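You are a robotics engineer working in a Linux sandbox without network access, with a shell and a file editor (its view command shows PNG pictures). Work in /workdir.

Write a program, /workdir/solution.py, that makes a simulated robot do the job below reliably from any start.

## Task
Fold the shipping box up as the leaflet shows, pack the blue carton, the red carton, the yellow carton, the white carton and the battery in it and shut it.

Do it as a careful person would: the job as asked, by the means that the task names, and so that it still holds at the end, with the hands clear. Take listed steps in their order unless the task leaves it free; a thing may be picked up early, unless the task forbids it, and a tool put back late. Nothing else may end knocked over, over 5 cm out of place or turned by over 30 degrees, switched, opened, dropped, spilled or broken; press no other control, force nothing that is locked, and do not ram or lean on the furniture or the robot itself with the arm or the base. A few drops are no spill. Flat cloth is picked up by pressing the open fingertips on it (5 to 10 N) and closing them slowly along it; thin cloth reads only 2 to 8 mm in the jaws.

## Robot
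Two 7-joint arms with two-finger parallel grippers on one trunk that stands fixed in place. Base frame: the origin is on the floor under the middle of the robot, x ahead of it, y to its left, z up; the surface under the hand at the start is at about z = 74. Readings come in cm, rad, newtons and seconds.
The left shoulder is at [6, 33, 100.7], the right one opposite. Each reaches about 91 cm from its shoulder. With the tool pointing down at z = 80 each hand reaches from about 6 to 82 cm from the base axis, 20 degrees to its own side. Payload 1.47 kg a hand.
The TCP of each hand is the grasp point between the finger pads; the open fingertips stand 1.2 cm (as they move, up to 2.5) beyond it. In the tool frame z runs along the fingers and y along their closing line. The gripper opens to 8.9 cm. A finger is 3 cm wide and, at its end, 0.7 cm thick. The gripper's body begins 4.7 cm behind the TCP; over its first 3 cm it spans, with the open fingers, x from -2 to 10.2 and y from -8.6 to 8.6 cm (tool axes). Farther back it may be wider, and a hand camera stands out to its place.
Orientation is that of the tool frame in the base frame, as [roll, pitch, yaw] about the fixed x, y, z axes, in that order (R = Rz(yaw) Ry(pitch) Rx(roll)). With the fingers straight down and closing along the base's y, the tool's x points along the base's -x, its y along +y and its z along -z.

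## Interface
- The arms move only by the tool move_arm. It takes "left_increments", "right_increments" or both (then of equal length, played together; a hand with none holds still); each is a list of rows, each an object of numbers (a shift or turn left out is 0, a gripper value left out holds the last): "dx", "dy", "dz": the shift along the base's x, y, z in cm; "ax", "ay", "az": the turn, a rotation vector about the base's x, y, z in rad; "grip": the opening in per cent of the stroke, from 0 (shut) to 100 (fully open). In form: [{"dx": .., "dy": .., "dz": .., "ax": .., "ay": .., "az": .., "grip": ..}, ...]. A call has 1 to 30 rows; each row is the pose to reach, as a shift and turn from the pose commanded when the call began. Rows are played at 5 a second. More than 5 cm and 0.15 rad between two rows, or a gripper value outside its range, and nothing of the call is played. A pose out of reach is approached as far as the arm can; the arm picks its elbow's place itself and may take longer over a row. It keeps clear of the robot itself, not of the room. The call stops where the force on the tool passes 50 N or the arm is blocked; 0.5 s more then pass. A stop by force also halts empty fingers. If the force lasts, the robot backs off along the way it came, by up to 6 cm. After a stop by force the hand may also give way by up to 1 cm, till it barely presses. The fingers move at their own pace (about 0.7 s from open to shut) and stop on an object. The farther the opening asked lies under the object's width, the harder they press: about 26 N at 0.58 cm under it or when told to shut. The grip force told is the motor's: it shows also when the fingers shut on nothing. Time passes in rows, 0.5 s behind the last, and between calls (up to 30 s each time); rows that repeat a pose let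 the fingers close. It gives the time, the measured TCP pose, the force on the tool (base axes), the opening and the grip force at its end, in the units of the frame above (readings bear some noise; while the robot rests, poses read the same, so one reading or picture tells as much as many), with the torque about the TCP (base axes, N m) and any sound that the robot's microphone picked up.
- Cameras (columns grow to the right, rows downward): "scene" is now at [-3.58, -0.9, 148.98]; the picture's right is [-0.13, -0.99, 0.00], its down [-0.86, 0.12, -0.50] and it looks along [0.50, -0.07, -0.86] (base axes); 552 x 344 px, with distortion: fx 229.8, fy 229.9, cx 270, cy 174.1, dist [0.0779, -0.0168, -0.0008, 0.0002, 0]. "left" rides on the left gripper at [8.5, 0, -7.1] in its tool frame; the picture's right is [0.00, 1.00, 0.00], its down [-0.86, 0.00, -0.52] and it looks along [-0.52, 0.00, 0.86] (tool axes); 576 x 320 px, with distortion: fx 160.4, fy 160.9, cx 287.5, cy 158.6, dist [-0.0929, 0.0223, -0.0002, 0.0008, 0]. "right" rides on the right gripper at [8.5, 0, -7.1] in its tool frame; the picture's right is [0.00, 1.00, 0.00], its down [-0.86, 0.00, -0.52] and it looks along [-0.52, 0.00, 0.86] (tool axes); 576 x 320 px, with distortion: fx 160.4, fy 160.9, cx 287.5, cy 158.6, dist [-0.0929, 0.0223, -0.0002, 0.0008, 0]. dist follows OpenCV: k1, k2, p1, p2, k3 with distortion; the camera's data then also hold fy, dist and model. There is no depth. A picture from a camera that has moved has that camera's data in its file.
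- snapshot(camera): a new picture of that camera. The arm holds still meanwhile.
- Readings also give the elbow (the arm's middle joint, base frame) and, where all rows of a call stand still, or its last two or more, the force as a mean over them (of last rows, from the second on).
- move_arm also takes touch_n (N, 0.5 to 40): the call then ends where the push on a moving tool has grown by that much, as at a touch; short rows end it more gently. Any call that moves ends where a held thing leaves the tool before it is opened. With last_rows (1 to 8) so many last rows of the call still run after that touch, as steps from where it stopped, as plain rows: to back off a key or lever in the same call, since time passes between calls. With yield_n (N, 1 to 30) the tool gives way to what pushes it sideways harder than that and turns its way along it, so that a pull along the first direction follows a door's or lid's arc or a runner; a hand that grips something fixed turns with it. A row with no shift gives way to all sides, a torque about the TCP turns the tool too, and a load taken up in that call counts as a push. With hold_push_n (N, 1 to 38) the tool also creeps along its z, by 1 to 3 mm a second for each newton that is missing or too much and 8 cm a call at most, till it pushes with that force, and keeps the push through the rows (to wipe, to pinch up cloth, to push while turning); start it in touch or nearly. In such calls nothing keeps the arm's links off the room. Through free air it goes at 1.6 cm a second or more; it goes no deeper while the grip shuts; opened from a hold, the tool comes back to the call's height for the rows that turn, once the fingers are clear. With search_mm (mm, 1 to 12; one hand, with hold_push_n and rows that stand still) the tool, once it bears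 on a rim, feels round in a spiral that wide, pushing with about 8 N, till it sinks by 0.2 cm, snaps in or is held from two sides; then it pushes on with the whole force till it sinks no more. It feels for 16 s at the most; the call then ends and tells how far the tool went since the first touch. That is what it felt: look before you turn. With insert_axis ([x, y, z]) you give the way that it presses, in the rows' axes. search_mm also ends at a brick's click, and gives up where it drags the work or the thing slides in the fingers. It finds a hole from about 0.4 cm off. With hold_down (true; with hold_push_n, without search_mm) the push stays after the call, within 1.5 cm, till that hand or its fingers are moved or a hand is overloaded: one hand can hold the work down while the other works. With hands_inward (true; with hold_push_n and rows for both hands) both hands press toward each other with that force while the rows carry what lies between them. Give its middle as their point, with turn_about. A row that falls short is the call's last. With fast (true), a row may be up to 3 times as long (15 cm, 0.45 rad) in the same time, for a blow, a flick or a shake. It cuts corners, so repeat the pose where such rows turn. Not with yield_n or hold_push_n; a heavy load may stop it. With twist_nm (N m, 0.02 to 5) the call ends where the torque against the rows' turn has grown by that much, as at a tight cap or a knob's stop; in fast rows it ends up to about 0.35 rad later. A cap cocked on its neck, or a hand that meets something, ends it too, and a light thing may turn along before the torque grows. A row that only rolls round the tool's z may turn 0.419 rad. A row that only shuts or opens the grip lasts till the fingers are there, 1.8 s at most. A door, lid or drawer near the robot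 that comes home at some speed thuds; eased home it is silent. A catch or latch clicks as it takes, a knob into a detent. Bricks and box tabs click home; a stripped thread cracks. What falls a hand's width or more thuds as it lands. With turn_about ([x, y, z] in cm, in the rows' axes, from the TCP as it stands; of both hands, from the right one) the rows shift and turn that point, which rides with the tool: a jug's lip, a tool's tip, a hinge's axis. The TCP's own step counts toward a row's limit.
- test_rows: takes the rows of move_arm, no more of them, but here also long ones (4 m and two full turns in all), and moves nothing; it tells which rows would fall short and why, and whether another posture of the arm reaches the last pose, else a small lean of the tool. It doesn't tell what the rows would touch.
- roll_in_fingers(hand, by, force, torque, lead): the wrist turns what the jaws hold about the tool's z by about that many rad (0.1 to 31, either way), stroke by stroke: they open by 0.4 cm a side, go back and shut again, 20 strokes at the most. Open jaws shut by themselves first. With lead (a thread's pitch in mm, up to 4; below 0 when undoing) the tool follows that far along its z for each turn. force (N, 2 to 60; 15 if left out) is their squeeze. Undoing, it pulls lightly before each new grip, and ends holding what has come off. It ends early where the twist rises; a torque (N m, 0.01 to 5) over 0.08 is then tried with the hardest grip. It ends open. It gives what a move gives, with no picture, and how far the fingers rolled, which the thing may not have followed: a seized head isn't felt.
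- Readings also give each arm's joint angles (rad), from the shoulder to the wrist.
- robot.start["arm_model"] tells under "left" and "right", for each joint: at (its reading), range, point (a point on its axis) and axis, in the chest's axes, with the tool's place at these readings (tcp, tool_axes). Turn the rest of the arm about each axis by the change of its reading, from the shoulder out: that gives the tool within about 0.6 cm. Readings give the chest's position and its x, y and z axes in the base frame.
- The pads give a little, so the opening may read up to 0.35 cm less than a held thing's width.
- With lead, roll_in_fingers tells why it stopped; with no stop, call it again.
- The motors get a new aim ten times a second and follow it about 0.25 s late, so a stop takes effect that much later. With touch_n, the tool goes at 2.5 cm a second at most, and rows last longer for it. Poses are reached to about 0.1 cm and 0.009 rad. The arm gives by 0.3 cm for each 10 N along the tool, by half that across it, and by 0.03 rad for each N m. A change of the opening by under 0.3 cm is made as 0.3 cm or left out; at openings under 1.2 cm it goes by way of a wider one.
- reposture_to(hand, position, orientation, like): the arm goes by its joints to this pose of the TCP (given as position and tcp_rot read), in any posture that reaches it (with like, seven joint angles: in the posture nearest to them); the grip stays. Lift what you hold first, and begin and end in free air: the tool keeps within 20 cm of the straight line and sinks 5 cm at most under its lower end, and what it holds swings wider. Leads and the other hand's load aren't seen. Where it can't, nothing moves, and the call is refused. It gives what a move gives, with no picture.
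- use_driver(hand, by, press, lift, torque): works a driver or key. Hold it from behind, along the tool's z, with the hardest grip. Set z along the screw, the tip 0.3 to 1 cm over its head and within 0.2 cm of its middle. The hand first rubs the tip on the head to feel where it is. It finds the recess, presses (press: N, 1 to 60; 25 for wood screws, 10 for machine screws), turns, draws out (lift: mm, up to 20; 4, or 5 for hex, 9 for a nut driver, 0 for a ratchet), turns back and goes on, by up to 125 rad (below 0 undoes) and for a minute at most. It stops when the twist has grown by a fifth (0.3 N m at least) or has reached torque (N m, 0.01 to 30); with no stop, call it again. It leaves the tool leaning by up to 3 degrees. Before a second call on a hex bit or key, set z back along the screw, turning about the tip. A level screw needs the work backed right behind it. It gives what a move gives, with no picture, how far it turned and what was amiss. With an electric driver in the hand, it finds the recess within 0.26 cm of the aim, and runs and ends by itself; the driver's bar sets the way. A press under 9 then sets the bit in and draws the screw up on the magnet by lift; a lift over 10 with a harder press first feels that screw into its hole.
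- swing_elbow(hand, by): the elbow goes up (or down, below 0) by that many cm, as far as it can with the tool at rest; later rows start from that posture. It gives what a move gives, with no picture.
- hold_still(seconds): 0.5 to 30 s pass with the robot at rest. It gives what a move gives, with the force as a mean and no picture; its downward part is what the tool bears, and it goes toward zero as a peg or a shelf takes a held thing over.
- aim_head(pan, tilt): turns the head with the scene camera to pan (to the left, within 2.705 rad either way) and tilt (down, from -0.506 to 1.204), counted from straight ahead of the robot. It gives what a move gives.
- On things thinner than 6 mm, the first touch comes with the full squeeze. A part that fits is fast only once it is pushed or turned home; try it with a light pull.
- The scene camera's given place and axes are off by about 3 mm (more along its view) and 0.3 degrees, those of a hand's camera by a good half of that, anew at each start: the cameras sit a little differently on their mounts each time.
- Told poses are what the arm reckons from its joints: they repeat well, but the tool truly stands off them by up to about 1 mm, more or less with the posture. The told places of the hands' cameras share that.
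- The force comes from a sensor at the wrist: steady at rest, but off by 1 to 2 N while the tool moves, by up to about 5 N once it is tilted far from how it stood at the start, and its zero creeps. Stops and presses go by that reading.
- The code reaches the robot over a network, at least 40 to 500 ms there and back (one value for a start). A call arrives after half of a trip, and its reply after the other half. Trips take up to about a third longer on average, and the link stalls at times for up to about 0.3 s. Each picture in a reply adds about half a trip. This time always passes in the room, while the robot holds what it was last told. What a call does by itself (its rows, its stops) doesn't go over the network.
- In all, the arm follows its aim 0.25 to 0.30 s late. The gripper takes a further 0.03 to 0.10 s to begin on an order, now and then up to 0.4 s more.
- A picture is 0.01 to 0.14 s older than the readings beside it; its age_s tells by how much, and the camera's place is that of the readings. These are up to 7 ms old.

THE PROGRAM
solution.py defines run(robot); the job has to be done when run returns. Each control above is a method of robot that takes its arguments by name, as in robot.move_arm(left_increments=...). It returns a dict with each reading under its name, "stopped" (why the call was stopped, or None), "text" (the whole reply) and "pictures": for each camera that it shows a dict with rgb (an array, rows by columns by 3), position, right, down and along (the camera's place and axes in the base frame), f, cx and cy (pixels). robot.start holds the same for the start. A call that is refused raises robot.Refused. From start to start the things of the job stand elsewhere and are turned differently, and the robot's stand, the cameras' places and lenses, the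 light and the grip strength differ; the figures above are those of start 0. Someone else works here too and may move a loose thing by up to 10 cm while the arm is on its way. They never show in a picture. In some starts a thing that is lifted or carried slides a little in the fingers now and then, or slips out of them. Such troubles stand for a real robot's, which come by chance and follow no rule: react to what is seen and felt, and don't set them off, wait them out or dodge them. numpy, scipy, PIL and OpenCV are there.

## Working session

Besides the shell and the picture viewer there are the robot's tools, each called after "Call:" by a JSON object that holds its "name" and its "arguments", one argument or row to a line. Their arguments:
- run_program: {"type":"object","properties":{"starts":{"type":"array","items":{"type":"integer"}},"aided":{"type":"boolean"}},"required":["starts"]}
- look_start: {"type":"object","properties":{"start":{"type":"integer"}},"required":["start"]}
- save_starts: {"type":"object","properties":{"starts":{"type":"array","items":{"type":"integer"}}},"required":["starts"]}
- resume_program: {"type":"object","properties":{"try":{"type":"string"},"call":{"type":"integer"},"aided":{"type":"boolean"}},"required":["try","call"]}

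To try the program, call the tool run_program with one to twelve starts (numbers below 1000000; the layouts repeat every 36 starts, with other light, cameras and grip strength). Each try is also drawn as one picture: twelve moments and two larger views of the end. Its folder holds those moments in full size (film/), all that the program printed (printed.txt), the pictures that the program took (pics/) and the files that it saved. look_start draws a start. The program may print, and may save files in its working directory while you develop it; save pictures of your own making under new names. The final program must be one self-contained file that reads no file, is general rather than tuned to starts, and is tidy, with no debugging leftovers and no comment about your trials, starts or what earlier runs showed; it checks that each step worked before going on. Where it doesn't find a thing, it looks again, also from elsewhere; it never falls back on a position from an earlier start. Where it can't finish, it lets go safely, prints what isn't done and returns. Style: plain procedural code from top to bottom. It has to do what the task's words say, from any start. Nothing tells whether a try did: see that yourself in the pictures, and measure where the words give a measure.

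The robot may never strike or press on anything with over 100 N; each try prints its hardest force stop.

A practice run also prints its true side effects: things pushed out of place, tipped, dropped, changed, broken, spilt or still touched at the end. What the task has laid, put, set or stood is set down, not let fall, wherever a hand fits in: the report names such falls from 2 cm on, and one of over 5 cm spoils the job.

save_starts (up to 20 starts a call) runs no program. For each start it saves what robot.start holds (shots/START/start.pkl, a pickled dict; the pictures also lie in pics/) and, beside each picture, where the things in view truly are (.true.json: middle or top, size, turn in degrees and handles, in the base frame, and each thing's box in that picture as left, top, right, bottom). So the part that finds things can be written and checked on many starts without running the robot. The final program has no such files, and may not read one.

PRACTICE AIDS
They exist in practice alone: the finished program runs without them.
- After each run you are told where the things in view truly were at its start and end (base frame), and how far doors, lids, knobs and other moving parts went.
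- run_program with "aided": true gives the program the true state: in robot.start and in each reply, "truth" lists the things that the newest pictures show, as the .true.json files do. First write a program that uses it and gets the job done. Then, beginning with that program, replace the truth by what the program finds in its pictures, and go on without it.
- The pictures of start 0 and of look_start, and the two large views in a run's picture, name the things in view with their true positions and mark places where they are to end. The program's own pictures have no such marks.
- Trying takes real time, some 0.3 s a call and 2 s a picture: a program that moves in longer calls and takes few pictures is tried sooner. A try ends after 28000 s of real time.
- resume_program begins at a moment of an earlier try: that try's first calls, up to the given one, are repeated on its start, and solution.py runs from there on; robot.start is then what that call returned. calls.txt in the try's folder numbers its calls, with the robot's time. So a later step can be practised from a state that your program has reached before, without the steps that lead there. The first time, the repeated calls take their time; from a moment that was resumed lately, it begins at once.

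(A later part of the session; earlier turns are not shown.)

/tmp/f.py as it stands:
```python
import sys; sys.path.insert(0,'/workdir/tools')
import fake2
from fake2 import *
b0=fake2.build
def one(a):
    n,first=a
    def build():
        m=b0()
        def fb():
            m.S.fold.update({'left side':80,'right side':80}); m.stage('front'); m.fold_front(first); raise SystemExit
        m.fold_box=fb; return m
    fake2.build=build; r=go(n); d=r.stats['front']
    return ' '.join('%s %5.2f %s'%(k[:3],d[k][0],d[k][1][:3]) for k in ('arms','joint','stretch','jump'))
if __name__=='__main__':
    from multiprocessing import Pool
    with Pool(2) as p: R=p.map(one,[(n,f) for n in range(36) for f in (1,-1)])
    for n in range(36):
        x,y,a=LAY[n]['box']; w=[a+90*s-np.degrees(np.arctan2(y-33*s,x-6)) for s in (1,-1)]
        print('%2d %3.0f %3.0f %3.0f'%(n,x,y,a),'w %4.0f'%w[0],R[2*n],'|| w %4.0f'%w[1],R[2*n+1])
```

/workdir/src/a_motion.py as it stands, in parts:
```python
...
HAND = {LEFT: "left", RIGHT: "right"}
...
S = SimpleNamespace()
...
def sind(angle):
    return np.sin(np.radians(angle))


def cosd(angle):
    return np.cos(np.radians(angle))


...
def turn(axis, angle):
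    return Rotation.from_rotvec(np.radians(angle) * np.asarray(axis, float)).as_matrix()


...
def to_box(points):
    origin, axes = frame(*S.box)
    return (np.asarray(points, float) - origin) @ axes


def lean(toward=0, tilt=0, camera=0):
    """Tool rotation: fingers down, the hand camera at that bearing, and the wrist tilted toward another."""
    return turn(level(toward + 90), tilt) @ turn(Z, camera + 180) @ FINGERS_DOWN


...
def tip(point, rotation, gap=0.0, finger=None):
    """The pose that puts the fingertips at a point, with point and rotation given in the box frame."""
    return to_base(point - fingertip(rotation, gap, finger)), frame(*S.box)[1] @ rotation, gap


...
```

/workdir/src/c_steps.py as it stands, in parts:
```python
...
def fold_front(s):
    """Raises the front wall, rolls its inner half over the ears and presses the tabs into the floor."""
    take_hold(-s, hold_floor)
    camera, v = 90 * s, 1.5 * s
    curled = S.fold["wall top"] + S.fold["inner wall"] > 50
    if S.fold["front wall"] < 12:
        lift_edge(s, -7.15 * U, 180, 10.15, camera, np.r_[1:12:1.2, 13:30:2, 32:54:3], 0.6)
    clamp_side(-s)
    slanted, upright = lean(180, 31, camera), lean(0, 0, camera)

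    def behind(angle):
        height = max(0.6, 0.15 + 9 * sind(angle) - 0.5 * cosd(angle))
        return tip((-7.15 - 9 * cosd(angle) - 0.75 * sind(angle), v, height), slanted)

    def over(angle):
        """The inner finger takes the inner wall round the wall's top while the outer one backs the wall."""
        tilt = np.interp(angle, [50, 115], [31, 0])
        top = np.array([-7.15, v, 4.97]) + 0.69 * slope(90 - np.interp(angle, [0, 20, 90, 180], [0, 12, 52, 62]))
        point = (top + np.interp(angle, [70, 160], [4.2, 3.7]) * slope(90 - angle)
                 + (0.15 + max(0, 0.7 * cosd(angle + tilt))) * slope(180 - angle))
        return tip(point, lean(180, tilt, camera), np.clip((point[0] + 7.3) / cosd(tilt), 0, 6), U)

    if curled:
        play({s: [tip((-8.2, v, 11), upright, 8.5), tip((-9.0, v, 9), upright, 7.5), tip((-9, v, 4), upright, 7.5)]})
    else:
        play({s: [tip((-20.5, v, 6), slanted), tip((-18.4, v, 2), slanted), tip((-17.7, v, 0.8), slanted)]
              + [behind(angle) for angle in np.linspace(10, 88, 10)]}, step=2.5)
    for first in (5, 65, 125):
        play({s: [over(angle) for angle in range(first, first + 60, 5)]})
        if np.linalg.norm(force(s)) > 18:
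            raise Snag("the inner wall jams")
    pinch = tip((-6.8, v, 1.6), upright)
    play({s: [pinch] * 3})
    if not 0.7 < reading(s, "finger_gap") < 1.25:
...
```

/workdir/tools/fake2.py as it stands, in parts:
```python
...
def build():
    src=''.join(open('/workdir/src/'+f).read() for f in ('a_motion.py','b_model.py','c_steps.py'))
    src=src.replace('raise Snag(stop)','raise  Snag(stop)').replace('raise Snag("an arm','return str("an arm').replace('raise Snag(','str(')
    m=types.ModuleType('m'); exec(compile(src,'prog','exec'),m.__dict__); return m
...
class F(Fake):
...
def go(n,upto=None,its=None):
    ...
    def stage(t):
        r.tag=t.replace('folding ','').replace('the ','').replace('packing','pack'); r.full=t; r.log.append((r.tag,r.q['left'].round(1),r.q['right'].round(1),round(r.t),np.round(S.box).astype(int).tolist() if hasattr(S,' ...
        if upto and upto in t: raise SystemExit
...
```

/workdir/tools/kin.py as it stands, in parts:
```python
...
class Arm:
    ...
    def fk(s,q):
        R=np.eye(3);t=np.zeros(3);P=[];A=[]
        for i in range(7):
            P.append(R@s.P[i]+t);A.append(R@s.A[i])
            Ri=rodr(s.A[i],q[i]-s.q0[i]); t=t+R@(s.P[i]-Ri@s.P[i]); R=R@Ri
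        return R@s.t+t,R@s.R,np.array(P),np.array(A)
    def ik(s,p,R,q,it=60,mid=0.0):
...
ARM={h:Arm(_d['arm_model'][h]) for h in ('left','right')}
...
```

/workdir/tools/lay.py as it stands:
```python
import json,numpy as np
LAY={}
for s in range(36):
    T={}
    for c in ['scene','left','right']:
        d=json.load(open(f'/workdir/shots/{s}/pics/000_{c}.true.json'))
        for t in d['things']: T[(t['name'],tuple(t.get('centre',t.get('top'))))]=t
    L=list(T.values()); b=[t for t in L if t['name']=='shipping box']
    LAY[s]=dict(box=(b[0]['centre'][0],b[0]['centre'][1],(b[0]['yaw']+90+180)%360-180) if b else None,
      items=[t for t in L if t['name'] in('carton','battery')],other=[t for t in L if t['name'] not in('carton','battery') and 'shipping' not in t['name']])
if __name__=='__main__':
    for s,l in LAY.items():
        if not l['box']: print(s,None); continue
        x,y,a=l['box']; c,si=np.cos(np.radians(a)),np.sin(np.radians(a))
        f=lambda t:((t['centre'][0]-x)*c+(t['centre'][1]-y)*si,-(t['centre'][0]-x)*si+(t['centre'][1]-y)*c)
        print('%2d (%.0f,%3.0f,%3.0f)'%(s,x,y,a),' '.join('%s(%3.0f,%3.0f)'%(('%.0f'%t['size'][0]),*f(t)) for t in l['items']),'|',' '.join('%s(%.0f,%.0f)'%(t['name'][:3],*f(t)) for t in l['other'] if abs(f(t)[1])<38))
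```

```bash
cd /workdir && export OMP_NUM_THREADS=1 && cat > /tmp/g.py <<'E'
import sys; sys.path.insert(0,'/workdir/tools')
from fake2 import *
np.set_printoptions(precision=2,suppress=True,linewidth=200)
m=build(); S=m.S
print(ARM['left'].lo,ARM['left'].hi)
for n in (16,5,8,2,18):
  S.box=(*LAY[n]['box'],0); x,y,a=LAY[n]['box']; w=[abs(a+90*s-np.degrees(np.arctan2(y-33*s,x-6))) for s in (1,-1)]; s=1 if w[0]<w[1] or n==16 else -1; h=m.HAND[s]
  print(n,h,w)
  keys=[m.tip((-15,0,0),m.lean(180,6,90*s)),m.tip((-17,0,0.8),m.lean(180,31,90*s)),m.tip((-8,0,9),m.lean(180,31,90*s)),m.tip((-6.8,0,1.6),m.lean(0,0,90*s))]
  for j2 in (-0.9,-0.6,-0.3,0,0.3,0.6):
    q=np.array([1.5,j2,-1.2,2.3,0,1,2.0]); out=[]
    for p,R,g in keys:
        q,e1,e2=ARM[h].ik(p,R,q,it=200); out.append(str(q)+('!' if e1+e2>0.1 else ''))
    print(j2,ARM[h].fk(q)[2][3].round(),*out)
E
python3 /tmp/g.py; grep -h "joint angles" -r runs/031_start26/printed.txt | head -2
```

```text
[-3.05 -2.02 -3.05 -0.05 -3.05 -1.66 -3.05] [3.05 2.06 3.05 3.16 3.05 3.11 3.05]
16 left [np.float64(125.67025320291029), np.float64(111.668653689901)]
-0.9 [ 36.  30. 103.] [ 3.05 -1.5  -1.65  1.52 -1.59  1.48  3.05]! [ 3.05 -2.02 -1.41  2.   -2.5   1.83  3.05]! [ 3.05 -1.51 -1.5   1.74 -2.05  1.52  3.05]! [ 3.05 -1.47 -1.65  1.22 -1.48  1.45  2.93]!
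-0.6 [ 36.  30. 103.] [ 3.05 -1.62 -1.54  1.58 -1.71  1.55  3.05]! [ 3.05 -2.02 -1.41  2.   -2.5   1.83  3.05]! [ 3.05 -1.51 -1.5   1.74 -2.05  1.52  3.05]! [ 3.05 -1.47 -1.65  1.22 -1.48  1.45  2.93]!
-0.3 [ 22.   9. 107.] [ 1.5   0.98 -0.79  1.48  0.73  0.91  1.96] [ 1.9   1.01 -0.94  1.88  0.74  0.38  2.11] [ 1.7   0.98 -1.01  1.62  0.65  0.58  2.05] [ 1.11  1.22 -0.7   0.83  0.68  1.27  2.02]
0 [ 22.   9. 108.] [ 1.43  0.93 -0.68  1.49  0.61  0.86  2.02] [ 1.84  0.94 -0.87  1.89  0.57  0.33  2.22] [ 1.64  0.91 -0.92  1.63  0.5   0.53  2.13] [ 1.07  1.19 -0.59  0.84  0.58  1.24  2.05]
0.3 [ 23.  10. 108.] [ 1.38  0.9  -0.6   1.5   0.52  0.84  2.07] [ 1.8   0.9  -0.83  1.91  0.44  0.3   2.31] [ 1.6   0.87 -0.85  1.64  0.38  0.51  2.2 ] [ 1.04  1.17 -0.51  0.84  0.5   1.22  2.07]
0.6 [ 22.   9. 108.] [ 1.43  0.93 -0.68  1.49  0.61  0.86  2.02] [ 1.84  0.94 -0.87  1.9   0.56  0.33  2.23] [ 1.64  0.91 -0.91  1.63  0.49  0.53  2.14] [ 1.07  1.19 -0.59  0.84  0.57  1.24  2.05]
5 right [np.float64(126.40020461196218), np.float64(118.62028038126876)]
-0.9 [ 27. -32. 121.] [ 3.05 -0.47 -2.37  2.26 -0.76  0.57  2.8 ] [ 3.05 -0.13 -2.36  2.52 -0.99  0.36  3.05]! [ 3.05 -0.21 -2.4   2.3  -1.06  0.47  3.05]! [ 3.04 -0.67 -2.36  1.91 -0.63  0.83  2.55]
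-0.6 [ 15. -13. 121.] [ 1.63  0.53 -0.88  2.27  0.68  0.54  1.78] [ 1.99  0.59 -0.93  2.56  0.75 -0.05  1.99] [ 1.98  0.58 -1.21  2.37  0.63  0.21  1.87] [ 1.32  0.68 -0.8   1.91  0.66  0.84  1.7 ]
-0.3 [ 15. -14. 121.] [ 1.62  0.52 -0.87  2.28  0.67  0.53  1.79] [ 1.99  0.59 -0.93  2.57  0.73 -0.05  2.01] [ 1.97  0.57 -1.21  2.37  0.6   0.21  1.89] [ 1.31  0.68 -0.79  1.91  0.64  0.83  1.71]
0 [ 16. -15. 122.] [ 1.52  0.47 -0.78  2.28  0.56  0.49  1.86] [ 1.98  0.57 -0.95  2.59  0.52 -0.06  2.18] [ 1.94  0.51 -1.19  2.39  0.42  0.18  2.03] [ 1.22  0.63 -0.69  1.92  0.55  0.79  1.76]
0.3 [ 16. -15. 122.] [ 1.48  0.46 -0.74  2.29  0.51  0.48  1.89] [ 1.98  0.56 -0.96  2.6   0.44 -0.07  2.25] [ 1.92  0.49 -1.18  2.39  0.34  0.17  2.09] [ 1.19  0.61 -0.65  1.92  0.51  0.78  1.79]
0.6 [ 16. -15. 122.] [ 1.53  0.48 -0.78  2.28  0.56  0.49  1.86] [ 1.98  0.57 -0.95  2.59  0.53 -0.06  2.17] [ 1.94  0.52 -1.19  2.39  0.43  0.18  2.02] [ 1.23  0.63 -0.69  1.92  0.56  0.8   1.76]
8 right [np.float64(133.19668291614897), np.float64(129.19668291614897)]
-0.9 [  9. -19. 127.] [ 1.81  0.22 -0.77  2.58  0.18  0.36  2.43] [ 2.64  0.54 -1.31  2.76 -0.11  0.12  3.05] [ 2.7   0.4  -1.69  2.63 -0.21  0.27  2.8 ] [ 1.61  0.37 -0.78  2.3   0.46  0.62  2.02]
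-0.6 [  9. -19. 127.] [ 1.76  0.21 -0.73  2.58  0.14  0.36  2.46] [ 2.64  0.54 -1.31  2.76 -0.11  0.12  3.05] [ 2.7   0.4  -1.69  2.63 -0.21  0.27  2.8 ] [ 1.61  0.37 -0.78  2.3   0.46  0.62  2.02]
-0.3 [  9. -19. 127.] [ 1.71  0.2  -0.68  2.58  0.1   0.35  2.48] [ 2.64  0.54 -1.3   2.75 -0.11  0.12  3.05] [ 2.7   0.4  -1.69  2.63 -0.21  0.27  2.8 ] [ 1.61  0.37 -0.78  2.3   0.46  0.62  2.02]
0 [  9. -19. 127.] [ 1.87  0.23 -0.82  2.57  0.23  0.36  2.39] [ 2.64  0.54 -1.3   2.75 -0.11  0.12  3.05] [ 2.7   0.4  -1.69  2.63 -0.21  0.27  2.8 ] [ 1.61  0.37 -0.78  2.3   0.46  0.62  2.02]
0.3 [  9. -18. 126.] [ 2.02  0.28 -0.95  2.57  0.38  0.38  2.28] [ 2.67  0.6  -1.26  2.75  0.22  0.12  2.81] [ 2.69  0.5  -1.62  2.64  0.1   0.26  2.57] [ 1.63  0.38 -0.8   2.3   0.48  0.63  2.  ]
0.6 [  9. -18. 126.] [ 2.05  0.3  -0.98  2.56  0.42  0.39  2.25] [ 2.68  0.61 -1.25  2.75  0.29  0.12  2.76] [ 2.68  0.52 -1.61  2.63  0.17  0.27  2.52] [ 1.65  0.39 -0.82  2.3   0.49  0.63  2.  ]
2 right [np.float64(162.3357308709401), np.float64(104.42856411768304)]
-0.9 [ 13. -26. 129.] [ 1.73 -0.05 -0.91  2.84 -0.29  0.25  2.18] [-0.54 -0.71  1.53  3.11 -0.75 -0.58  3.  ] [ 0.28 -0.27  0.42  2.86 -0.97  0.01  2.77] [ 0.81  0.15 -0.03  2.48  0.01  0.51  1.86]
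-0.6 [ 13. -26. 129.] [ 1.64 -0.04 -0.81  2.84 -0.27  0.24  2.16] [-0.54 -0.72  1.53  3.11 -0.77 -0.59  3.01] [ 0.28 -0.27  0.41  2.86 -0.98  0.01  2.77] [ 0.81  0.15 -0.03  2.48  0.01  0.51  1.86]
-0.3 [ 13. -26. 129.] [ 1.61 -0.04 -0.78  2.84 -0.27  0.24  2.16] [-0.54 -0.72  1.53  3.11 -0.76 -0.59  3.01] [ 0.28 -0.27  0.41  2.86 -0.98  0.01  2.77] [ 0.81  0.15 -0.03  2.48  0.01  0.51  1.86]
0 [ 13. -26. 129.] [ 1.82 -0.05 -1.    2.83 -0.32  0.25  2.2 ] [-0.54 -0.7   1.53  3.11 -0.74 -0.58  2.99] [ 0.28 -0.27  0.41  2.86 -0.98  0.01  2.77] [ 0.81  0.15 -0.03  2.48  0.01  0.51  1.86]
0.3 [ 13. -26. 129.] [ 2.09 -0.09 -1.31  2.83 -0.46  0.26  2.3 ] [-0.55 -0.73  1.53  3.1  -0.78 -0.59  3.03] [ 0.28 -0.27  0.42  2.86 -0.97  0.01  2.77] [ 0.81  0.15 -0.03  2.48  0.01  0.51  1.86]
0.6 [  5. -18. 126.] [ 2.79  0.1  -1.85  2.84  0.2   0.24  1.83] [ 2.52  0.25 -1.21  3.15  0.37 -0.49  2.09] [ 3.04  0.42 -1.87  2.83  1.14  0.05  1.18] [ 2.    0.43 -1.17  2.44  0.69  0.65  1.36]
18 left [np.float64(97.771710495104), np.float64(148.0596901043313)]
-0.9 [ 34.  38. 109.] [ 3.03 -0.46 -2.39  2.28 -0.7   0.51  2.26] [ 2.3  -1.17 -1.75  2.57 -2.08  1.01  3.05] [ 2.41 -1.13 -1.6   2.29 -1.79  1.02  2.81] [ 2.78 -1.23 -1.78  1.77 -1.27  1.31  2.42]
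-0.6 [ 34.  38. 110.] [ 3.05 -0.45 -2.42  2.28 -0.68  0.5   2.25] [ 2.3  -1.16 -1.75  2.57 -2.08  1.    3.05] [ 2.41 -1.12 -1.61  2.29 -1.78  1.01  2.81] [ 2.78 -1.22 -1.79  1.77 -1.26  1.3   2.42]
-0.3 [ 16.  13. 121.] [ 1.53  0.5  -0.82  2.28  0.71  0.51  1.25] [ 0.64  0.33  0.26  2.67  0.67 -0.44  1.25] [ 1.5   0.29 -0.73  2.39  0.68  0.02  1.25] [ 1.28  0.7  -0.73  1.84  0.6   0.85  1.33]
0 [ 16.  14. 121.] [ 1.41  0.44 -0.7   2.29  0.58  0.47  1.34] [ 0.75  0.31  0.12  2.68  0.57 -0.43  1.36] [ 1.47  0.28 -0.71  2.4   0.62  0.02  1.3 ] [ 1.25  0.68 -0.69  1.84  0.57  0.83  1.35]
0.3 [ 16.  14. 121.] [ 1.34  0.42 -0.63  2.3   0.51  0.45  1.39] [ 0.82  0.31  0.04  2.69  0.51 -0.42  1.41] [ 1.45  0.28 -0.69  2.4   0.58  0.01  1.33] [ 1.23  0.67 -0.66  1.84  0.54  0.82  1.37]
0.6 [ 16.  14. 121.] [ 1.34  0.42 -0.63  2.3   0.51  0.45  1.39] [ 0.81  0.31  0.05  2.69  0.51 -0.42  1.41] [ 1.45  0.28 -0.69  2.4   0.58  0.01  1.33] [ 1.23  0.67 -0.66  1.84  0.54  0.82  1.37]
```

```bash
cd /workdir && export OMP_NUM_THREADS=1 && python3 - <<'E'
p='src/c_steps.py'; s=open(p).read()
s=s.replace("""    slanted, upright = lean(180, 31, camera), lean(0, 0, camera)
""","""
    def leaning(tilt):
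        \"\"\"Toward the robot, and somewhat to the hand's own side, which keeps the wrist within its range.\"\"\"
        return turn(V, -tilt) @ lean(90 * s, 0.6 * tilt, camera)

    slanted, upright = leaning(28), leaning(0)
""")
s=s.replace("np.interp(angle, [50, 115], [31, 0])","np.interp(angle, [40, 110], [28, 0])").replace("return tip(point, lean(180, tilt, camera), np.clip(","return tip(point, leaning(tilt), np.clip(")
s=s.replace("height = max(0.6, 0.15 + 9 * sind(angle) - 0.5 * cosd(angle))","height = max(1.0, 0.15 + 9 * sind(angle) - 0.5 * cosd(angle))").replace("tip((-17.7, v, 0.8), slanted)","tip((-17.7, v, 1), slanted)")
open(p,'w').write(s)
E
sed -i "s/m.stage('front'); m.fold_front(first)/m.stage('lift'); cs=m.clamp_side; m.clamp_side=lambda s:(m.stage('front'),cs(s)); m.fold_front(first)/; s/return ' '.join(/return 'L %.2f %.2f '%(r.stats['lift']['joint'][0],r.stats['lift']['jump'][0])+' '.join(/" /tmp/f.py; python3 /tmp/f.py
```

```text
 0  50  -1 -20 w  108 L 0.45 -0.20 arm  2.23 cam joi  0.00 l7 str 21.00 l jum -0.85 l3 || w -147 L 0.00 -0.22 arm  1.16 wri joi  0.00 r7 str 16.04 l jum -0.23 r1
 1  39  -0  15 w  150 L 0.00 -1.51 arm  2.05 wri joi  0.00 l7 str 26.01 r jum -0.35 l5 || w -120 L 0.29 -0.26 arm -1.83 wri joi  0.00 r4 str 18.85 r jum -1.48 r3
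 2  41  -1  28 w  162 L 0.00 -1.46 arm  0.16 wri joi  0.00 l7 str 23.12 r jum -0.17 r7 || w -104 L 0.20 -0.35 arm  2.25 knu joi  0.00 r4 str 29.46 l jum -0.78 r5
 3  48  -8  -9 w  125 L 0.00 -0.19 arm  2.23 cam joi  0.00 l7 str 18.35 l jum -0.84 l3 || w -130 L 0.00 -0.20 arm  2.23 knu joi  0.00 r7 str 14.96 l jum -0.37 r1
 4  50   6  -6 w  116 L 0.22 -0.21 arm  2.23 cam joi  0.00 l7 str 16.71 r jum -0.85 l1 || w -137 L 0.00 -0.20 arm  1.75 wri joi  0.00 r7 str 17.85 r jum -0.37 r1
 5  58  -2   2 w  126 L 0.10 -0.21 arm  2.23 cam joi  0.00 l7 str 12.85 r jum -0.60 l3 || w -119 L 0.21 -0.21 arm  2.23 knu joi  0.00 r7 str 11.48 l jum -0.81 r3
 6  49   8 -10 w  111 L 0.33 -0.19 arm  2.23 cam joi  0.00 l4 str 17.39 r jum -0.81 l1 || w -144 L 0.00 -0.21 arm  0.84 wri joi  0.00 r7 str 17.17 r jum -0.26 r1
 7  50   9  29 w  148 L 0.00 -0.28 arm  1.61 wri joi  0.00 l7 str 10.20 r jum -0.21 r7 || w -105 L 0.57 -0.21 arm  2.23 knu joi  0.00 r7 str 15.76 r jum -1.14 r5
 8  44   0   2 w  133 L 0.00 -0.39 arm  2.23 cam joi  0.00 l1 str 24.07 r jum -0.93 l5 || w -129 L 0.00 -0.33 arm  2.23 knu joi  0.04 r7 str 24.64 l jum -0.37 r1
 9  56   6 -20 w   98 L 0.52 -0.21 arm  2.23 cam joi  0.00 l1 str 13.27 r jum -0.57 l1 || w -148 L 0.00 -0.22 arm -0.18 wri joi  0.00 r7 str 12.15 r jum -0.21 l5
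10  52  -1 -20 w  107 L 0.50 -0.20 arm  2.23 cam joi  0.00 l7 str 19.24 l jum -0.89 l3 || w -145 L 0.00 -0.22 arm  1.16 wri joi  0.00 r7 str 14.08 l jum -0.25 r1
11  58  -2  -1 w  123 L 0.15 -0.20 arm  2.23 cam joi  0.00 l7 str 13.22 r jum -0.62 l3 || w -122 L 0.13 -0.21 arm  2.23 knu joi  0.00 r7 str 11.52 l jum -0.97 r3
12  45   8  -3 w  119 L 0.29 -0.20 arm -3.17 wri joi  0.00 l4 str 17.93 l jum -1.41 l3 || w -139 L 0.00 -0.20 arm  1.88 wri joi  0.00 r7 str 19.54 r jum -0.33 r1
13  54 -14  15 w  149 L 0.00 -0.19 arm -1.11 wri joi  0.00 l7 str  8.31 l jum -0.18 r5 || w  -96 L 0.32 -0.22 arm  2.24 knu joi  0.00 r4 str  9.65 l jum -0.54 r5
14  52  -3 -18 w  110 L 0.39 -0.19 arm  2.23 cam joi  0.20 l4 str 19.24 l jum -0.64 l5 || w -142 L 0.00 -0.22 arm  1.70 wri joi  0.00 r7 str 13.45 l jum -0.29 r1
15  54   9  21 w  138 L 0.00 -0.23 arm  2.07 wri joi  0.00 l7 str  8.52 r jum -0.31 l1 || w -110 L 0.45 -0.19 arm  2.23 knu joi  0.00 r7 str 13.54 r jum -0.75 r3
16  61 -20  -8 w  126 L 0.39 -0.17 arm  0.90 wri joi  0.12 l7 str  1.08 l jum -0.17 l4 || w -112 L 0.33 -0.31 arm -8.29 too joi  0.00 r7 str  0.04 l jum -1.21 r1
17  51   6 -12 w  109 L 0.42 -0.21 arm  2.23 cam joi  0.00 l7 str 16.73 r jum -1.16 l3 || w -142 L 0.00 -0.22 arm  0.92 wri joi  0.00 r7 str 16.74 r jum -0.27 r1
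18  57  -4 -28 w   98 L 0.71 -0.20 arm  2.23 cam joi  0.51 l4 str 14.90 l jum -0.81 l5 || w -148 L 0.00 -0.23 arm  0.49 wri joi  0.00 r7 str  7.25 l jum -0.22 r1
19  57   8  -9 w  107 L 0.48 -0.21 arm  2.23 cam joi  0.00 l7 str 10.40 r jum -0.59 l3 || w -138 L 0.00 -0.20 arm  0.82 wri joi  0.00 r7 str 11.32 r jum -0.27 r1
20  45 -12 -10 w  129 L 0.00 -0.20 arm  2.23 cam joi  0.00 l7 str 17.92 l jum -0.63 l3 || w -129 L 0.12 -0.19 arm  2.23 knu joi  0.00 r4 str 15.24 l jum -0.79 r5
21  47   8 -20 w  101 L 0.20 -0.20 arm  2.23 cam joi  0.00 l4 str 19.29 r jum -0.88 l5 || w -155 L 0.00 -0.48 arm -0.55 wri joi  0.00 r7 str 16.51 r jum -0.18 r1
22  46  -0  19 w  148 L 0.00 -0.25 arm  1.23 wri joi  0.00 l7 str 19.23 r jum -0.20 l1 || w -110 L 0.42 -0.20 arm  2.23 knu joi  0.00 r4 str 23.77 r jum -1.19 r3
23  49  -4   1 w  132 L 0.00 -0.20 arm  2.23 cam joi  0.00 l7 str 20.83 l jum -0.59 l1 || w -124 L 0.02 -0.20 arm  2.23 knu joi  0.00 r7 str 18.62 l jum -0.42 r3
24  50 -12   2 w  138 L 0.00 -0.20 arm  1.16 wri joi  0.00 l7 str 14.28 l jum -0.31 l1 || w -114 L 0.32 -0.20 arm  2.23 knu joi  0.00 r4 str 13.27 l jum -0.64 r3
25  51  -5 -39 w   91 L 0.55 -0.18 arm  2.23 cam joi  0.39 l4 str 18.42 l jum -0.74 l5 || w -161 L 0.00 -0.54 arm -0.36 wri joi  0.00 r7 str  9.94 l jum -0.22 l7
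26  43  -6  -5 w  132 L 0.00 -0.20 arm  2.23 cam joi  0.00 l7 str 22.81 l jum -0.47 l1 || w -131 L 0.00 -0.29 arm  2.23 knu joi  0.00 r4 str 20.73 l jum -0.43 r1
27  46  -1  -3 w  127 L 0.00 -0.65 arm  2.23 cam joi  0.00 l1 str 23.16 l jum -1.00 l5 || w -132 L 0.00 -0.32 arm  2.23 knu joi  0.00 r1 str 21.86 l jum -0.93 r5
28  58   0   1 w  123 L 0.13 -0.21 arm  2.23 cam joi  0.00 l7 str 11.88 r jum -0.68 l3 || w -121 L 0.17 -0.21 arm  2.23 knu joi  0.00 r7 str 12.17 l jum -0.70 r3
29  46   4  -9 w  117 L 0.30 -0.20 arm  2.23 cam joi  0.00 l4 str 21.39 r jum -0.65 l1 || w -141 L 0.00 -0.20 arm  1.83 wri joi  0.00 r7 str 21.59 r jum -0.28 r1
30  46  -5  -1 w  133 L 0.00 -0.19 arm  2.23 cam joi  0.00 l7 str 21.54 l jum -0.52 l1 || w -126 L 0.05 -0.23 arm  2.23 knu joi  0.02 r4 str 19.51 l jum -0.43 r1
31  48  -5  19 w  151 L 0.00 -0.33 arm  0.27 wri joi  0.00 l7 str 19.12 l jum -0.20 l1 || w -105 L 0.31 -0.18 arm  2.23 knu joi  0.00 r4 str 20.96 l jum -0.67 r1
32  45 -10  15 w  152 L 0.00 -0.42 arm -0.01 wri joi  0.00 l7 str 17.49 l jum -0.19 l1 || w -106 L 0.16 -0.18 arm  2.22 knu joi  0.00 r4 str 19.61 l jum -0.85 r7
33  56  -8  16 w  145 L 0.00 -0.20 arm -0.06 wri joi  0.00 l7 str 11.14 l jum -0.21 l1 || w -100 L 0.50 -0.21 arm  2.23 knu joi  0.03 r1 str 11.71 l jum -0.46 r3
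34  50   6 -34 w   87 L 0.32 -0.18 arm  2.23 cam joi  0.13 l4 str 19.68 r jum -0.76 r5 || w -166 L 0.00 -0.43 arm -2.25 for joi  0.00 r7 str 14.06 r jum -0.22 l7
35  56   6 -32 w   86 L 0.47 -0.19 arm  2.23 cam joi  0.33 l4 str 15.15 r jum -0.53 l5 || w -160 L 0.00 -0.27 arm -2.01 for joi  0.00 r7 str 11.20 l jum -0.22 l7
```

```bash
cd /workdir && export OMP_NUM_THREADS=1 && cat > /tmp/h.py <<'E'
import sys; sys.path.insert(0,'/workdir/tools')
import fake2
from fake2 import *
np.set_printoptions(precision=2,suppress=True,linewidth=200)
b0=fake2.build; n,first=int(sys.argv[1]),int(sys.argv[2])
def build():
    m=b0()
    def fb():
        m.S.fold.update({'left side':80,'right side':80}); m.stage('front'); m.fold_front(first); raise SystemExit
    m.fold_box=fb; return m
fake2.build=build
c=F.check; last=[None]
def check(s):
    c(s); h='left' if first>0 else 'right'
    if s.tag=='front' and (last[0] is None or np.abs(last[0]-s.q[h]).max()>0.15):
        last[0]=s.q[h].copy(); t,R,P,A=ARM[h].fk(s.q[h]); print(s.m.to_box(t+2.4*R[:,2]).round(1),R[:,2].round(2),s.q[h],P[3].round())
F.check=check
go(n)
E
python3 /tmp/h.py 0 1
```

```text
[-6.3 20.1 17. ] [ 0.34 -0.   -0.94] [ 0.21 -0.2   0.1   2.48 -0.17  0.54  0.44] [  5.  33. 130.]
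[-7.  17.9 16.1] [ 0.32  0.01 -0.95] [ 0.2  -0.2   0.16  2.48 -0.18  0.56  0.64] [  5.  32. 130.]
[-7.7 15.7 15.2] [ 0.29  0.02 -0.96] [ 0.21 -0.19  0.21  2.48 -0.18  0.59  0.83] [  5.  32. 130.]
[-8.5 13.5 14.3] [ 0.26  0.02 -0.97] [ 0.21 -0.17  0.26  2.48 -0.17  0.61  1.02] [  6.  32. 130.]
[-9.2 11.2 13.4] [ 0.23  0.02 -0.97] [ 0.22 -0.15  0.31  2.48 -0.15  0.63  1.19] [  6.  31. 130.]
[-9.9  9.  12.6] [ 0.2   0.02 -0.98] [ 0.23 -0.13  0.35  2.47 -0.14  0.64  1.37] [  7.  31. 130.]
[-10.6   6.8  11.7] [ 0.17  0.01 -0.98] [ 0.24 -0.11  0.39  2.46 -0.12  0.65  1.54] [  7.  31. 130.]
[-11.4   4.5  10.8] [ 0.15 -0.   -0.99] [ 0.25 -0.08  0.42  2.46 -0.1   0.64  1.7 ] [  8.  30. 130.]
[-12.1   2.3   9.9] [ 0.12 -0.02 -0.99] [ 0.27 -0.05  0.45  2.45 -0.08  0.63  1.87] [  9.  30. 130.]
[-12.8  -0.    9. ] [ 0.1  -0.04 -0.99] [ 0.28 -0.02  0.48  2.45 -0.06  0.62  2.03] [  9.  30. 130.]
[-12.8   0.    3. ] [ 0.1  -0.04 -0.99] [ 0.29  0.15  0.45  2.48 -0.25  0.44  2.18] [ 14.  28. 129.]
[-12.6  -0.    2.2] [ 0.17 -0.06 -0.98] [ 0.33  0.16  0.4   2.53 -0.4   0.32  2.32] [ 14.  28. 129.]
[-10.5  -0.    6.2] [ 0.32 -0.12 -0.94] [ 0.36  0.04  0.36  2.57 -0.58  0.25  2.47] [ 11.  29. 130.]
[-9.2 -0.   7.5] [ 0.38 -0.14 -0.92] [ 0.36  0.03  0.33  2.56 -0.73  0.22  2.6 ] [ 11.  29. 130.]
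[-13.9   0.4   7.5] [ 0.37 -0.21 -0.91] [ 0.38 -0.12  0.31  2.77 -0.61  0.07  2.5 ] [  7.  31. 130.]
[-18.3   1.1   6.5] [ 0.34 -0.36 -0.87] [ 0.56 -0.18  0.04  2.99 -0.56 -0.21  2.35] [  6.  33. 130.]
[-19.5   1.5   4. ] [ 0.32 -0.43 -0.85] [ 0.5  -0.02  0.06  3.05 -0.44 -0.46  2.16] [ 10.  30. 130.]
[-17.7   1.5   1. ] [ 0.32 -0.43 -0.85] [ 0.51  0.2   0.08  2.98 -0.29 -0.59  2.02] [ 15.  27. 128.]
[-15.5   1.5   3.9] [ 0.32 -0.43 -0.85] [ 0.4   0.08  0.11  2.92 -0.52 -0.43  2.19] [ 13.  30. 129.]
[-14.9   1.5   5.1] [ 0.32 -0.43 -0.85] [ 0.35  0.04  0.12  2.88 -0.68 -0.38  2.32] [ 12.  30. 130.]
[-14.1   1.5   6.1] [ 0.32 -0.43 -0.85] [ 0.31  0.02  0.11  2.83 -0.89 -0.33  2.5 ] [ 11.  31. 130.]
[-13.1   1.5   7.1] [ 0.32 -0.43 -0.85] [ 0.27  0.02  0.1   2.75 -1.16 -0.3   2.74] [ 11.  31. 130.]
[-12.1   1.5   7.9] [ 0.32 -0.43 -0.84] [ 0.25  0.04  0.11  2.64 -1.45 -0.29  3.02] [ 12.  31. 130.]
[-10.9   1.5   8.3] [ 0.33 -0.43 -0.84] [-0.2   0.07  0.56  2.6  -1.49 -0.26  3.05] [ 13.  32. 130.]
[-9.6  1.5  8.9] [ 0.32 -0.43 -0.85] [-1.01  0.31  1.41  2.61 -1.33  0.    2.79] [ 16.  39. 128.]
[-6.1  1.5  8.8] [ 0.32 -0.42 -0.85] [-0.83  0.42  1.25  2.5  -1.33  0.08  2.75] [ 19.  40. 127.]
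[-5.6  1.5  7.8] [ 0.29 -0.37 -0.88] [-0.79  0.5   1.27  2.46 -1.2   0.23  2.65] [ 20.  40. 126.]
[-5.1  1.5  6.8] [ 0.22 -0.28 -0.93] [-0.72  0.57  1.28  2.38 -1.07  0.43  2.57] [ 22.  41. 124.]
[-4.9  1.5  5.7] [ 0.15 -0.19 -0.97] [-0.62  0.63  1.25  2.28 -0.98  0.61  2.52] [ 24.  40. 123.]
[-4.9  1.5  4.8] [ 0.08 -0.09 -0.99] [-0.51  0.68  1.21  2.18 -0.91  0.78  2.49] [ 26.  38. 122.]
[-5.1  1.5  4.1] [-0.  0. -1.] [-0.4   0.73  1.16  2.06 -0.85  0.94  2.46] [ 27.  37. 121.]
[-6.8  1.5  9.6] [-0. -0. -1.] [-0.54  0.61  1.34  2.1  -0.72  1.01  2.4 ] [ 24.  38. 124.]
```

```bash
cd /workdir; ls; ls src tools; wc -l src/* tools/* lib2.py steps.py; cat src/a_motion.py
```

```text
exp.py
lib0.py
lib1.py
lib2.py
pics
runs
shots
solution.py
src
start0
steps.py
tools
view
src:
a_motion.py
b_model.py
c_steps.py

tools:
cam.py
dry.py
fake.py
fake2.py
kin.py
lay.py
leaf.py
mont.py
p.sh
parts.py
rect.py
room.py
sil.py
summ.py
  256 src/a_motion.py
  130 src/b_model.py
  651 src/c_steps.py
   18 tools/cam.py
    6 tools/dry.py
   76 tools/fake.py
   92 tools/fake2.py
   37 tools/kin.py
   16 tools/lay.py
   34 tools/leaf.py
   16 tools/mont.py
    2 tools/p.sh
   22 tools/parts.py
   14 tools/rect.py
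   14 tools/room.py
   16 tools/sil.py
   13 tools/summ.py
   91 lib2.py
  187 steps.py
 1691 total
"""Folds the shipping box as its leaflet shows, packs four cartons and a battery in it and shuts it.

Lengths are in cm and angles in degrees.  Most places are given in the box frame: its origin lies on the table under
the middle of the box's floor, u points to the lid, v to the left and z up.  A hand is named by its side, LEFT (+1) or
RIGHT (-1).  A pose is a tuple of the TCP's position and rotation in the base frame and the opening of the jaws.
"""
import re
from types import SimpleNamespace

import cv2
import numpy as np
from scipy import ndimage
from scipy.spatial.transform import Rotation

LEFT, RIGHT = 1, -1
HAND = {LEFT: "left", RIGHT: "right"}
U, V, Z = np.eye(3)
TABLE = 74.0
STROKE = 8.88
FINGERS_DOWN = np.diag([-1.0, 1.0, -1.0])
ELBOW_UP = [0.24, -0.36, 0.0, 2.3, 0.0, 1.2, 0.24]

# The things to pack: size, place in the box (u, v) and the direction of their long side there.
ITEMS = {
    "blue carton": ((8.8, 3.0, 2.1), (0.3, -5.4), 0),
    "red carton": ((8.8, 3.0, 2.1), (0.3, 5.4), 0),
    "yellow carton": ((5.8, 2.4, 1.8), (1.0, 0.0), 90),
    "white carton": ((5.2, 2.7, 2.0), (-2.85, 0.0), 90),
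    "battery": ((4.8, 2.6, 1.7), (4.85, 0.0), 90),
}

# What the robot knows at present: its last reply, the poses it has commanded, and where the things are.
S = SimpleNamespace()


class Snag(Exception):
    """A step went wrong in a way that a new look and another go may mend."""


class Stuck(Exception):
    """The job cannot be finished."""


# ---------------------------------------------------------------- geometry

def sind(angle):
    return np.sin(np.radians(angle))


def cosd(angle):
    return np.cos(np.radians(angle))


def wrap(angle, period=360):
    return (angle + period / 2) % period - period / 2


def bearing(vector):
    return np.degrees(np.arctan2(vector[1], vector[0]))


def level(angle):
    """The level unit vector with this bearing."""
    return np.array([cosd(angle), sind(angle), 0.0])


def slope(angle):
    """The unit vector that rises from u by this angle."""
    return np.array([cosd(angle), 0.0, sind(angle)])


def turn(axis, angle):
    return Rotation.from_rotvec(np.radians(angle) * np.asarray(axis, float)).as_matrix()


def frame(x, y, yaw, tilt=0.0):
    """Origin and axes of a thing on the table; a tilt tips the box about the foot of its front wall."""
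    flat = turn(Z, yaw)
    axes = flat @ turn(V, -tilt)
    return np.array([x, y, TABLE]) + (axes - flat) @ U * 7.3, axes


def to_base(points):
    origin, axes = frame(*S.box)
    return origin + np.asarray(points, float) @ axes.T


def to_box(points):
    origin, axes = frame(*S.box)
    return (np.asarray(points, float) - origin) @ axes


def lean(toward=0, tilt=0, camera=0):
    """Tool rotation: fingers down, the hand camera at that bearing, and the wrist tilted toward another."""
    return turn(level(toward + 90), tilt) @ turn(Z, camera + 180) @ FINGERS_DOWN


def fingertip(rotation, gap, finger=None):
    """From the TCP to the point between the fingertips, or to the tip of the pad that lies toward `finger`."""
    length = np.interp(gap, [0, 0.89, 2.22, 4.44, 6.66, STROKE], [2.45, 2.51, 2.53, 2.37, 1.96, 1.23])
    side = 0 if finger is None else np.sign(rotation[:, 1] @ finger)
    return rotation @ [0, side * gap / 2, length]


def tip(point, rotation, gap=0.0, finger=None):
    """The pose that puts the fingertips at a point, with point and rotation given in the box frame."""
    return to_base(point - fingertip(rotation, gap, finger)), frame(*S.box)[1] @ rotation, gap


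def with_gap(pose, gap):
    return pose[0], pose[1], gap


def shifted(pose, shift):
    return pose[0] + frame(*S.box)[1] @ shift, pose[1], pose[2]


def raised(s, height):
    """The hand's pose, moved straight up until the TCP is at least that high over the table."""
    position, rotation, gap = S.aim[s]
    return position + Z * max(0, TABLE + height - position[2]), rotation, gap


def shoulder(s):
    return np.array([6.0, 33.0 * s, 100.7])


def overreach(s, pose):
    """How far a pose lies beyond what the arm reaches with some bend left in its elbow."""
    arm = pose[0] - 27 * pose[1][:, 2] - shoulder(s)
    along = arm @ pose[1][:, 2]
    return np.hypot(along, np.sqrt(arm @ arm - along ** 2) - 7.6) - 62.5


# ---------------------------------------------------------------- readings and motion

def reading(s, name):
    return S.reply[f"{HAND[s]}_{name}"]


def measured(s):
    return np.array(reading(s, "position"), float), Rotation.from_euler("xyz", reading(s, "tcp_rot")).as_matrix()


def tip_place(s, finger=None):
    position, rotation = measured(s)
    return to_box(position) + fingertip(frame(*S.box)[1].T @ rotation, reading(s, "finger_gap"), finger)


def force(s):
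    """The force on the tool, in the box frame."""
    return np.array(reading(s, "force"), float) @ frame(*S.box)[1]


def resync(s):
    """Takes the commanded pose from the measured one, allowing for how the arm gives under its load."""
    position, rotation = measured(s)
    load = np.array(reading(s, "force"), float)
    if np.linalg.norm(load) > 3:
        position = position - 0.015 * (load + rotation[:, 2] * (rotation[:, 2] @ load))
    S.aim[s] = position, rotation, S.aim[s][2]


def make_rows(paths, step):
    """Fills in the way points of one or both hands with poses near enough to each other to be rows."""
    paths = {s: path if isinstance(path, list) else [path] for s, path in paths.items()}
    rows = [{s: S.aim[s] for s in paths}]
    for i in range(max(len(path) for path in paths.values())):
        start, legs, count = rows[-1], {}, 1
        for s, path in paths.items():
            position, rotation, gap = path[min(i, len(path) - 1)]
            spin = Rotation.from_matrix(rotation @ start[s][1].T).as_rotvec()
            legs[s] = position - start[s][0], spin, gap - start[s][2]
            count = max(count, np.linalg.norm(legs[s][0]) / step, np.linalg.norm(spin) / 0.14, abs(legs[s][2]) / 1.8)
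        count = int(np.ceil(count))
        for part in np.arange(1, count + 1) / count:
            rows.append({s: (start[s][0] + part * shift, Rotation.from_rotvec(part * spin).as_matrix() @ start[s][1],
                             start[s][2] + part * opening) for s, (shift, spin, opening) in legs.items()})
    return rows[1:]


def increment(s, pose):
    spin = Rotation.from_matrix(pose[1] @ S.aim[s][1].T).as_rotvec()
    values = [*(pose[0] - S.aim[s][0]), *spin, np.clip(100 * pose[2] / STROKE, 0, 100)]
    return dict(zip(("dx", "dy", "dz", "ax", "ay", "az", "grip"), map(float, values)))


def play(paths, step=4.0, touch=None, carrying=False):
    """Moves one or both hands through their way points.  Returns whether a touch ended the move early."""
    rows = make_rows(paths, step)
    while rows:
        count = 1
        while count < min(30, len(rows)) and all(np.trace(rows[count][s][1] @ S.aim[s][1].T) > -0.8 for s in paths):
            count += 1
        call = {f"{HAND[s]}_increments": [increment(s, row[s]) for row in rows[:count]] for s in paths}
        if touch:
            call["touch_n"] = touch
        S.reply = S.robot.move_arm(**call)
        S.clicks += sum(line.count("click") for line in S.reply["text"].splitlines() if line.startswith("heard"))
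        stop = S.reply["stopped"]
        in_row = re.search(r"stopped in row (\d+)", S.reply["text"])
        if stop and in_row:
            count = max(1, min(count, int(in_row.group(1))))
        S.aim.update(rows[count - 1])
        rows = rows[count:]
        short = [s for s in paths
                 if np.linalg.norm(measured(s)[0] - S.aim[s][0]) > 0.8 + 0.1 * np.linalg.norm(force(s))]
        if not stop and not short:
            continue
        last = {s: S.aim[s] for s in paths}
        for s in HAND if stop else short:
            resync(s)
        if not stop:
            raise Snag("an arm fell short of its pose")
        if "left the tool" in stop and not carrying:
            # Card that slides off a finger is reported like a lost load: finish the row and go on.
            rows = make_rows(last, step) + rows
        elif touch and "touch" in stop:
            return True
        else:
            raise Snag(stop)
    return False


def wait(seconds):
    S.reply = S.robot.hold_still(seconds=seconds)


def set_posture(s, pose):
    """Goes to a pose in free air by the joints, with the elbow up and the wrist unwound."""
    angles = Rotation.from_matrix(pose[1]).as_euler("xyz")
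    try:
        S.reply = S.robot.reposture_to(hand=HAND[s], position=pose[0].tolist(), orientation=angles.tolist(),
                                       like=ELBOW_UP)
    except S.robot.Refused:
        play({s: with_gap(pose, S.aim[s][2])})
    resync(s)


def watch_pose(point, camera, height):
    """Fingertips that high over a point of the table (base frame), the camera looking down at that bearing from them."""
    rotation = lean(camera + 180, 20, camera)
    return np.array([point[0], point[1], TABLE + height]) - fingertip(rotation, 0), rotation, 0.0


def park_pose(s):
    return watch_pose((S.box[0] + 1, S.box[1] + 21 * s), 0, 17)


def park(*hands):
    """Takes hands up and beside the box, where their cameras see it and they are out of each other's way."""
    play({s: [raised(s, 13), with_gap(park_pose(s), S.aim[s][2]), park_pose(s)] for s in hands})
    for s in hands:
        resync(s)
        if max(abs(reading(s, "joint angles")[k]) for k in (2, 4)) > 0.7:
            set_posture(s, park_pose(s))
```

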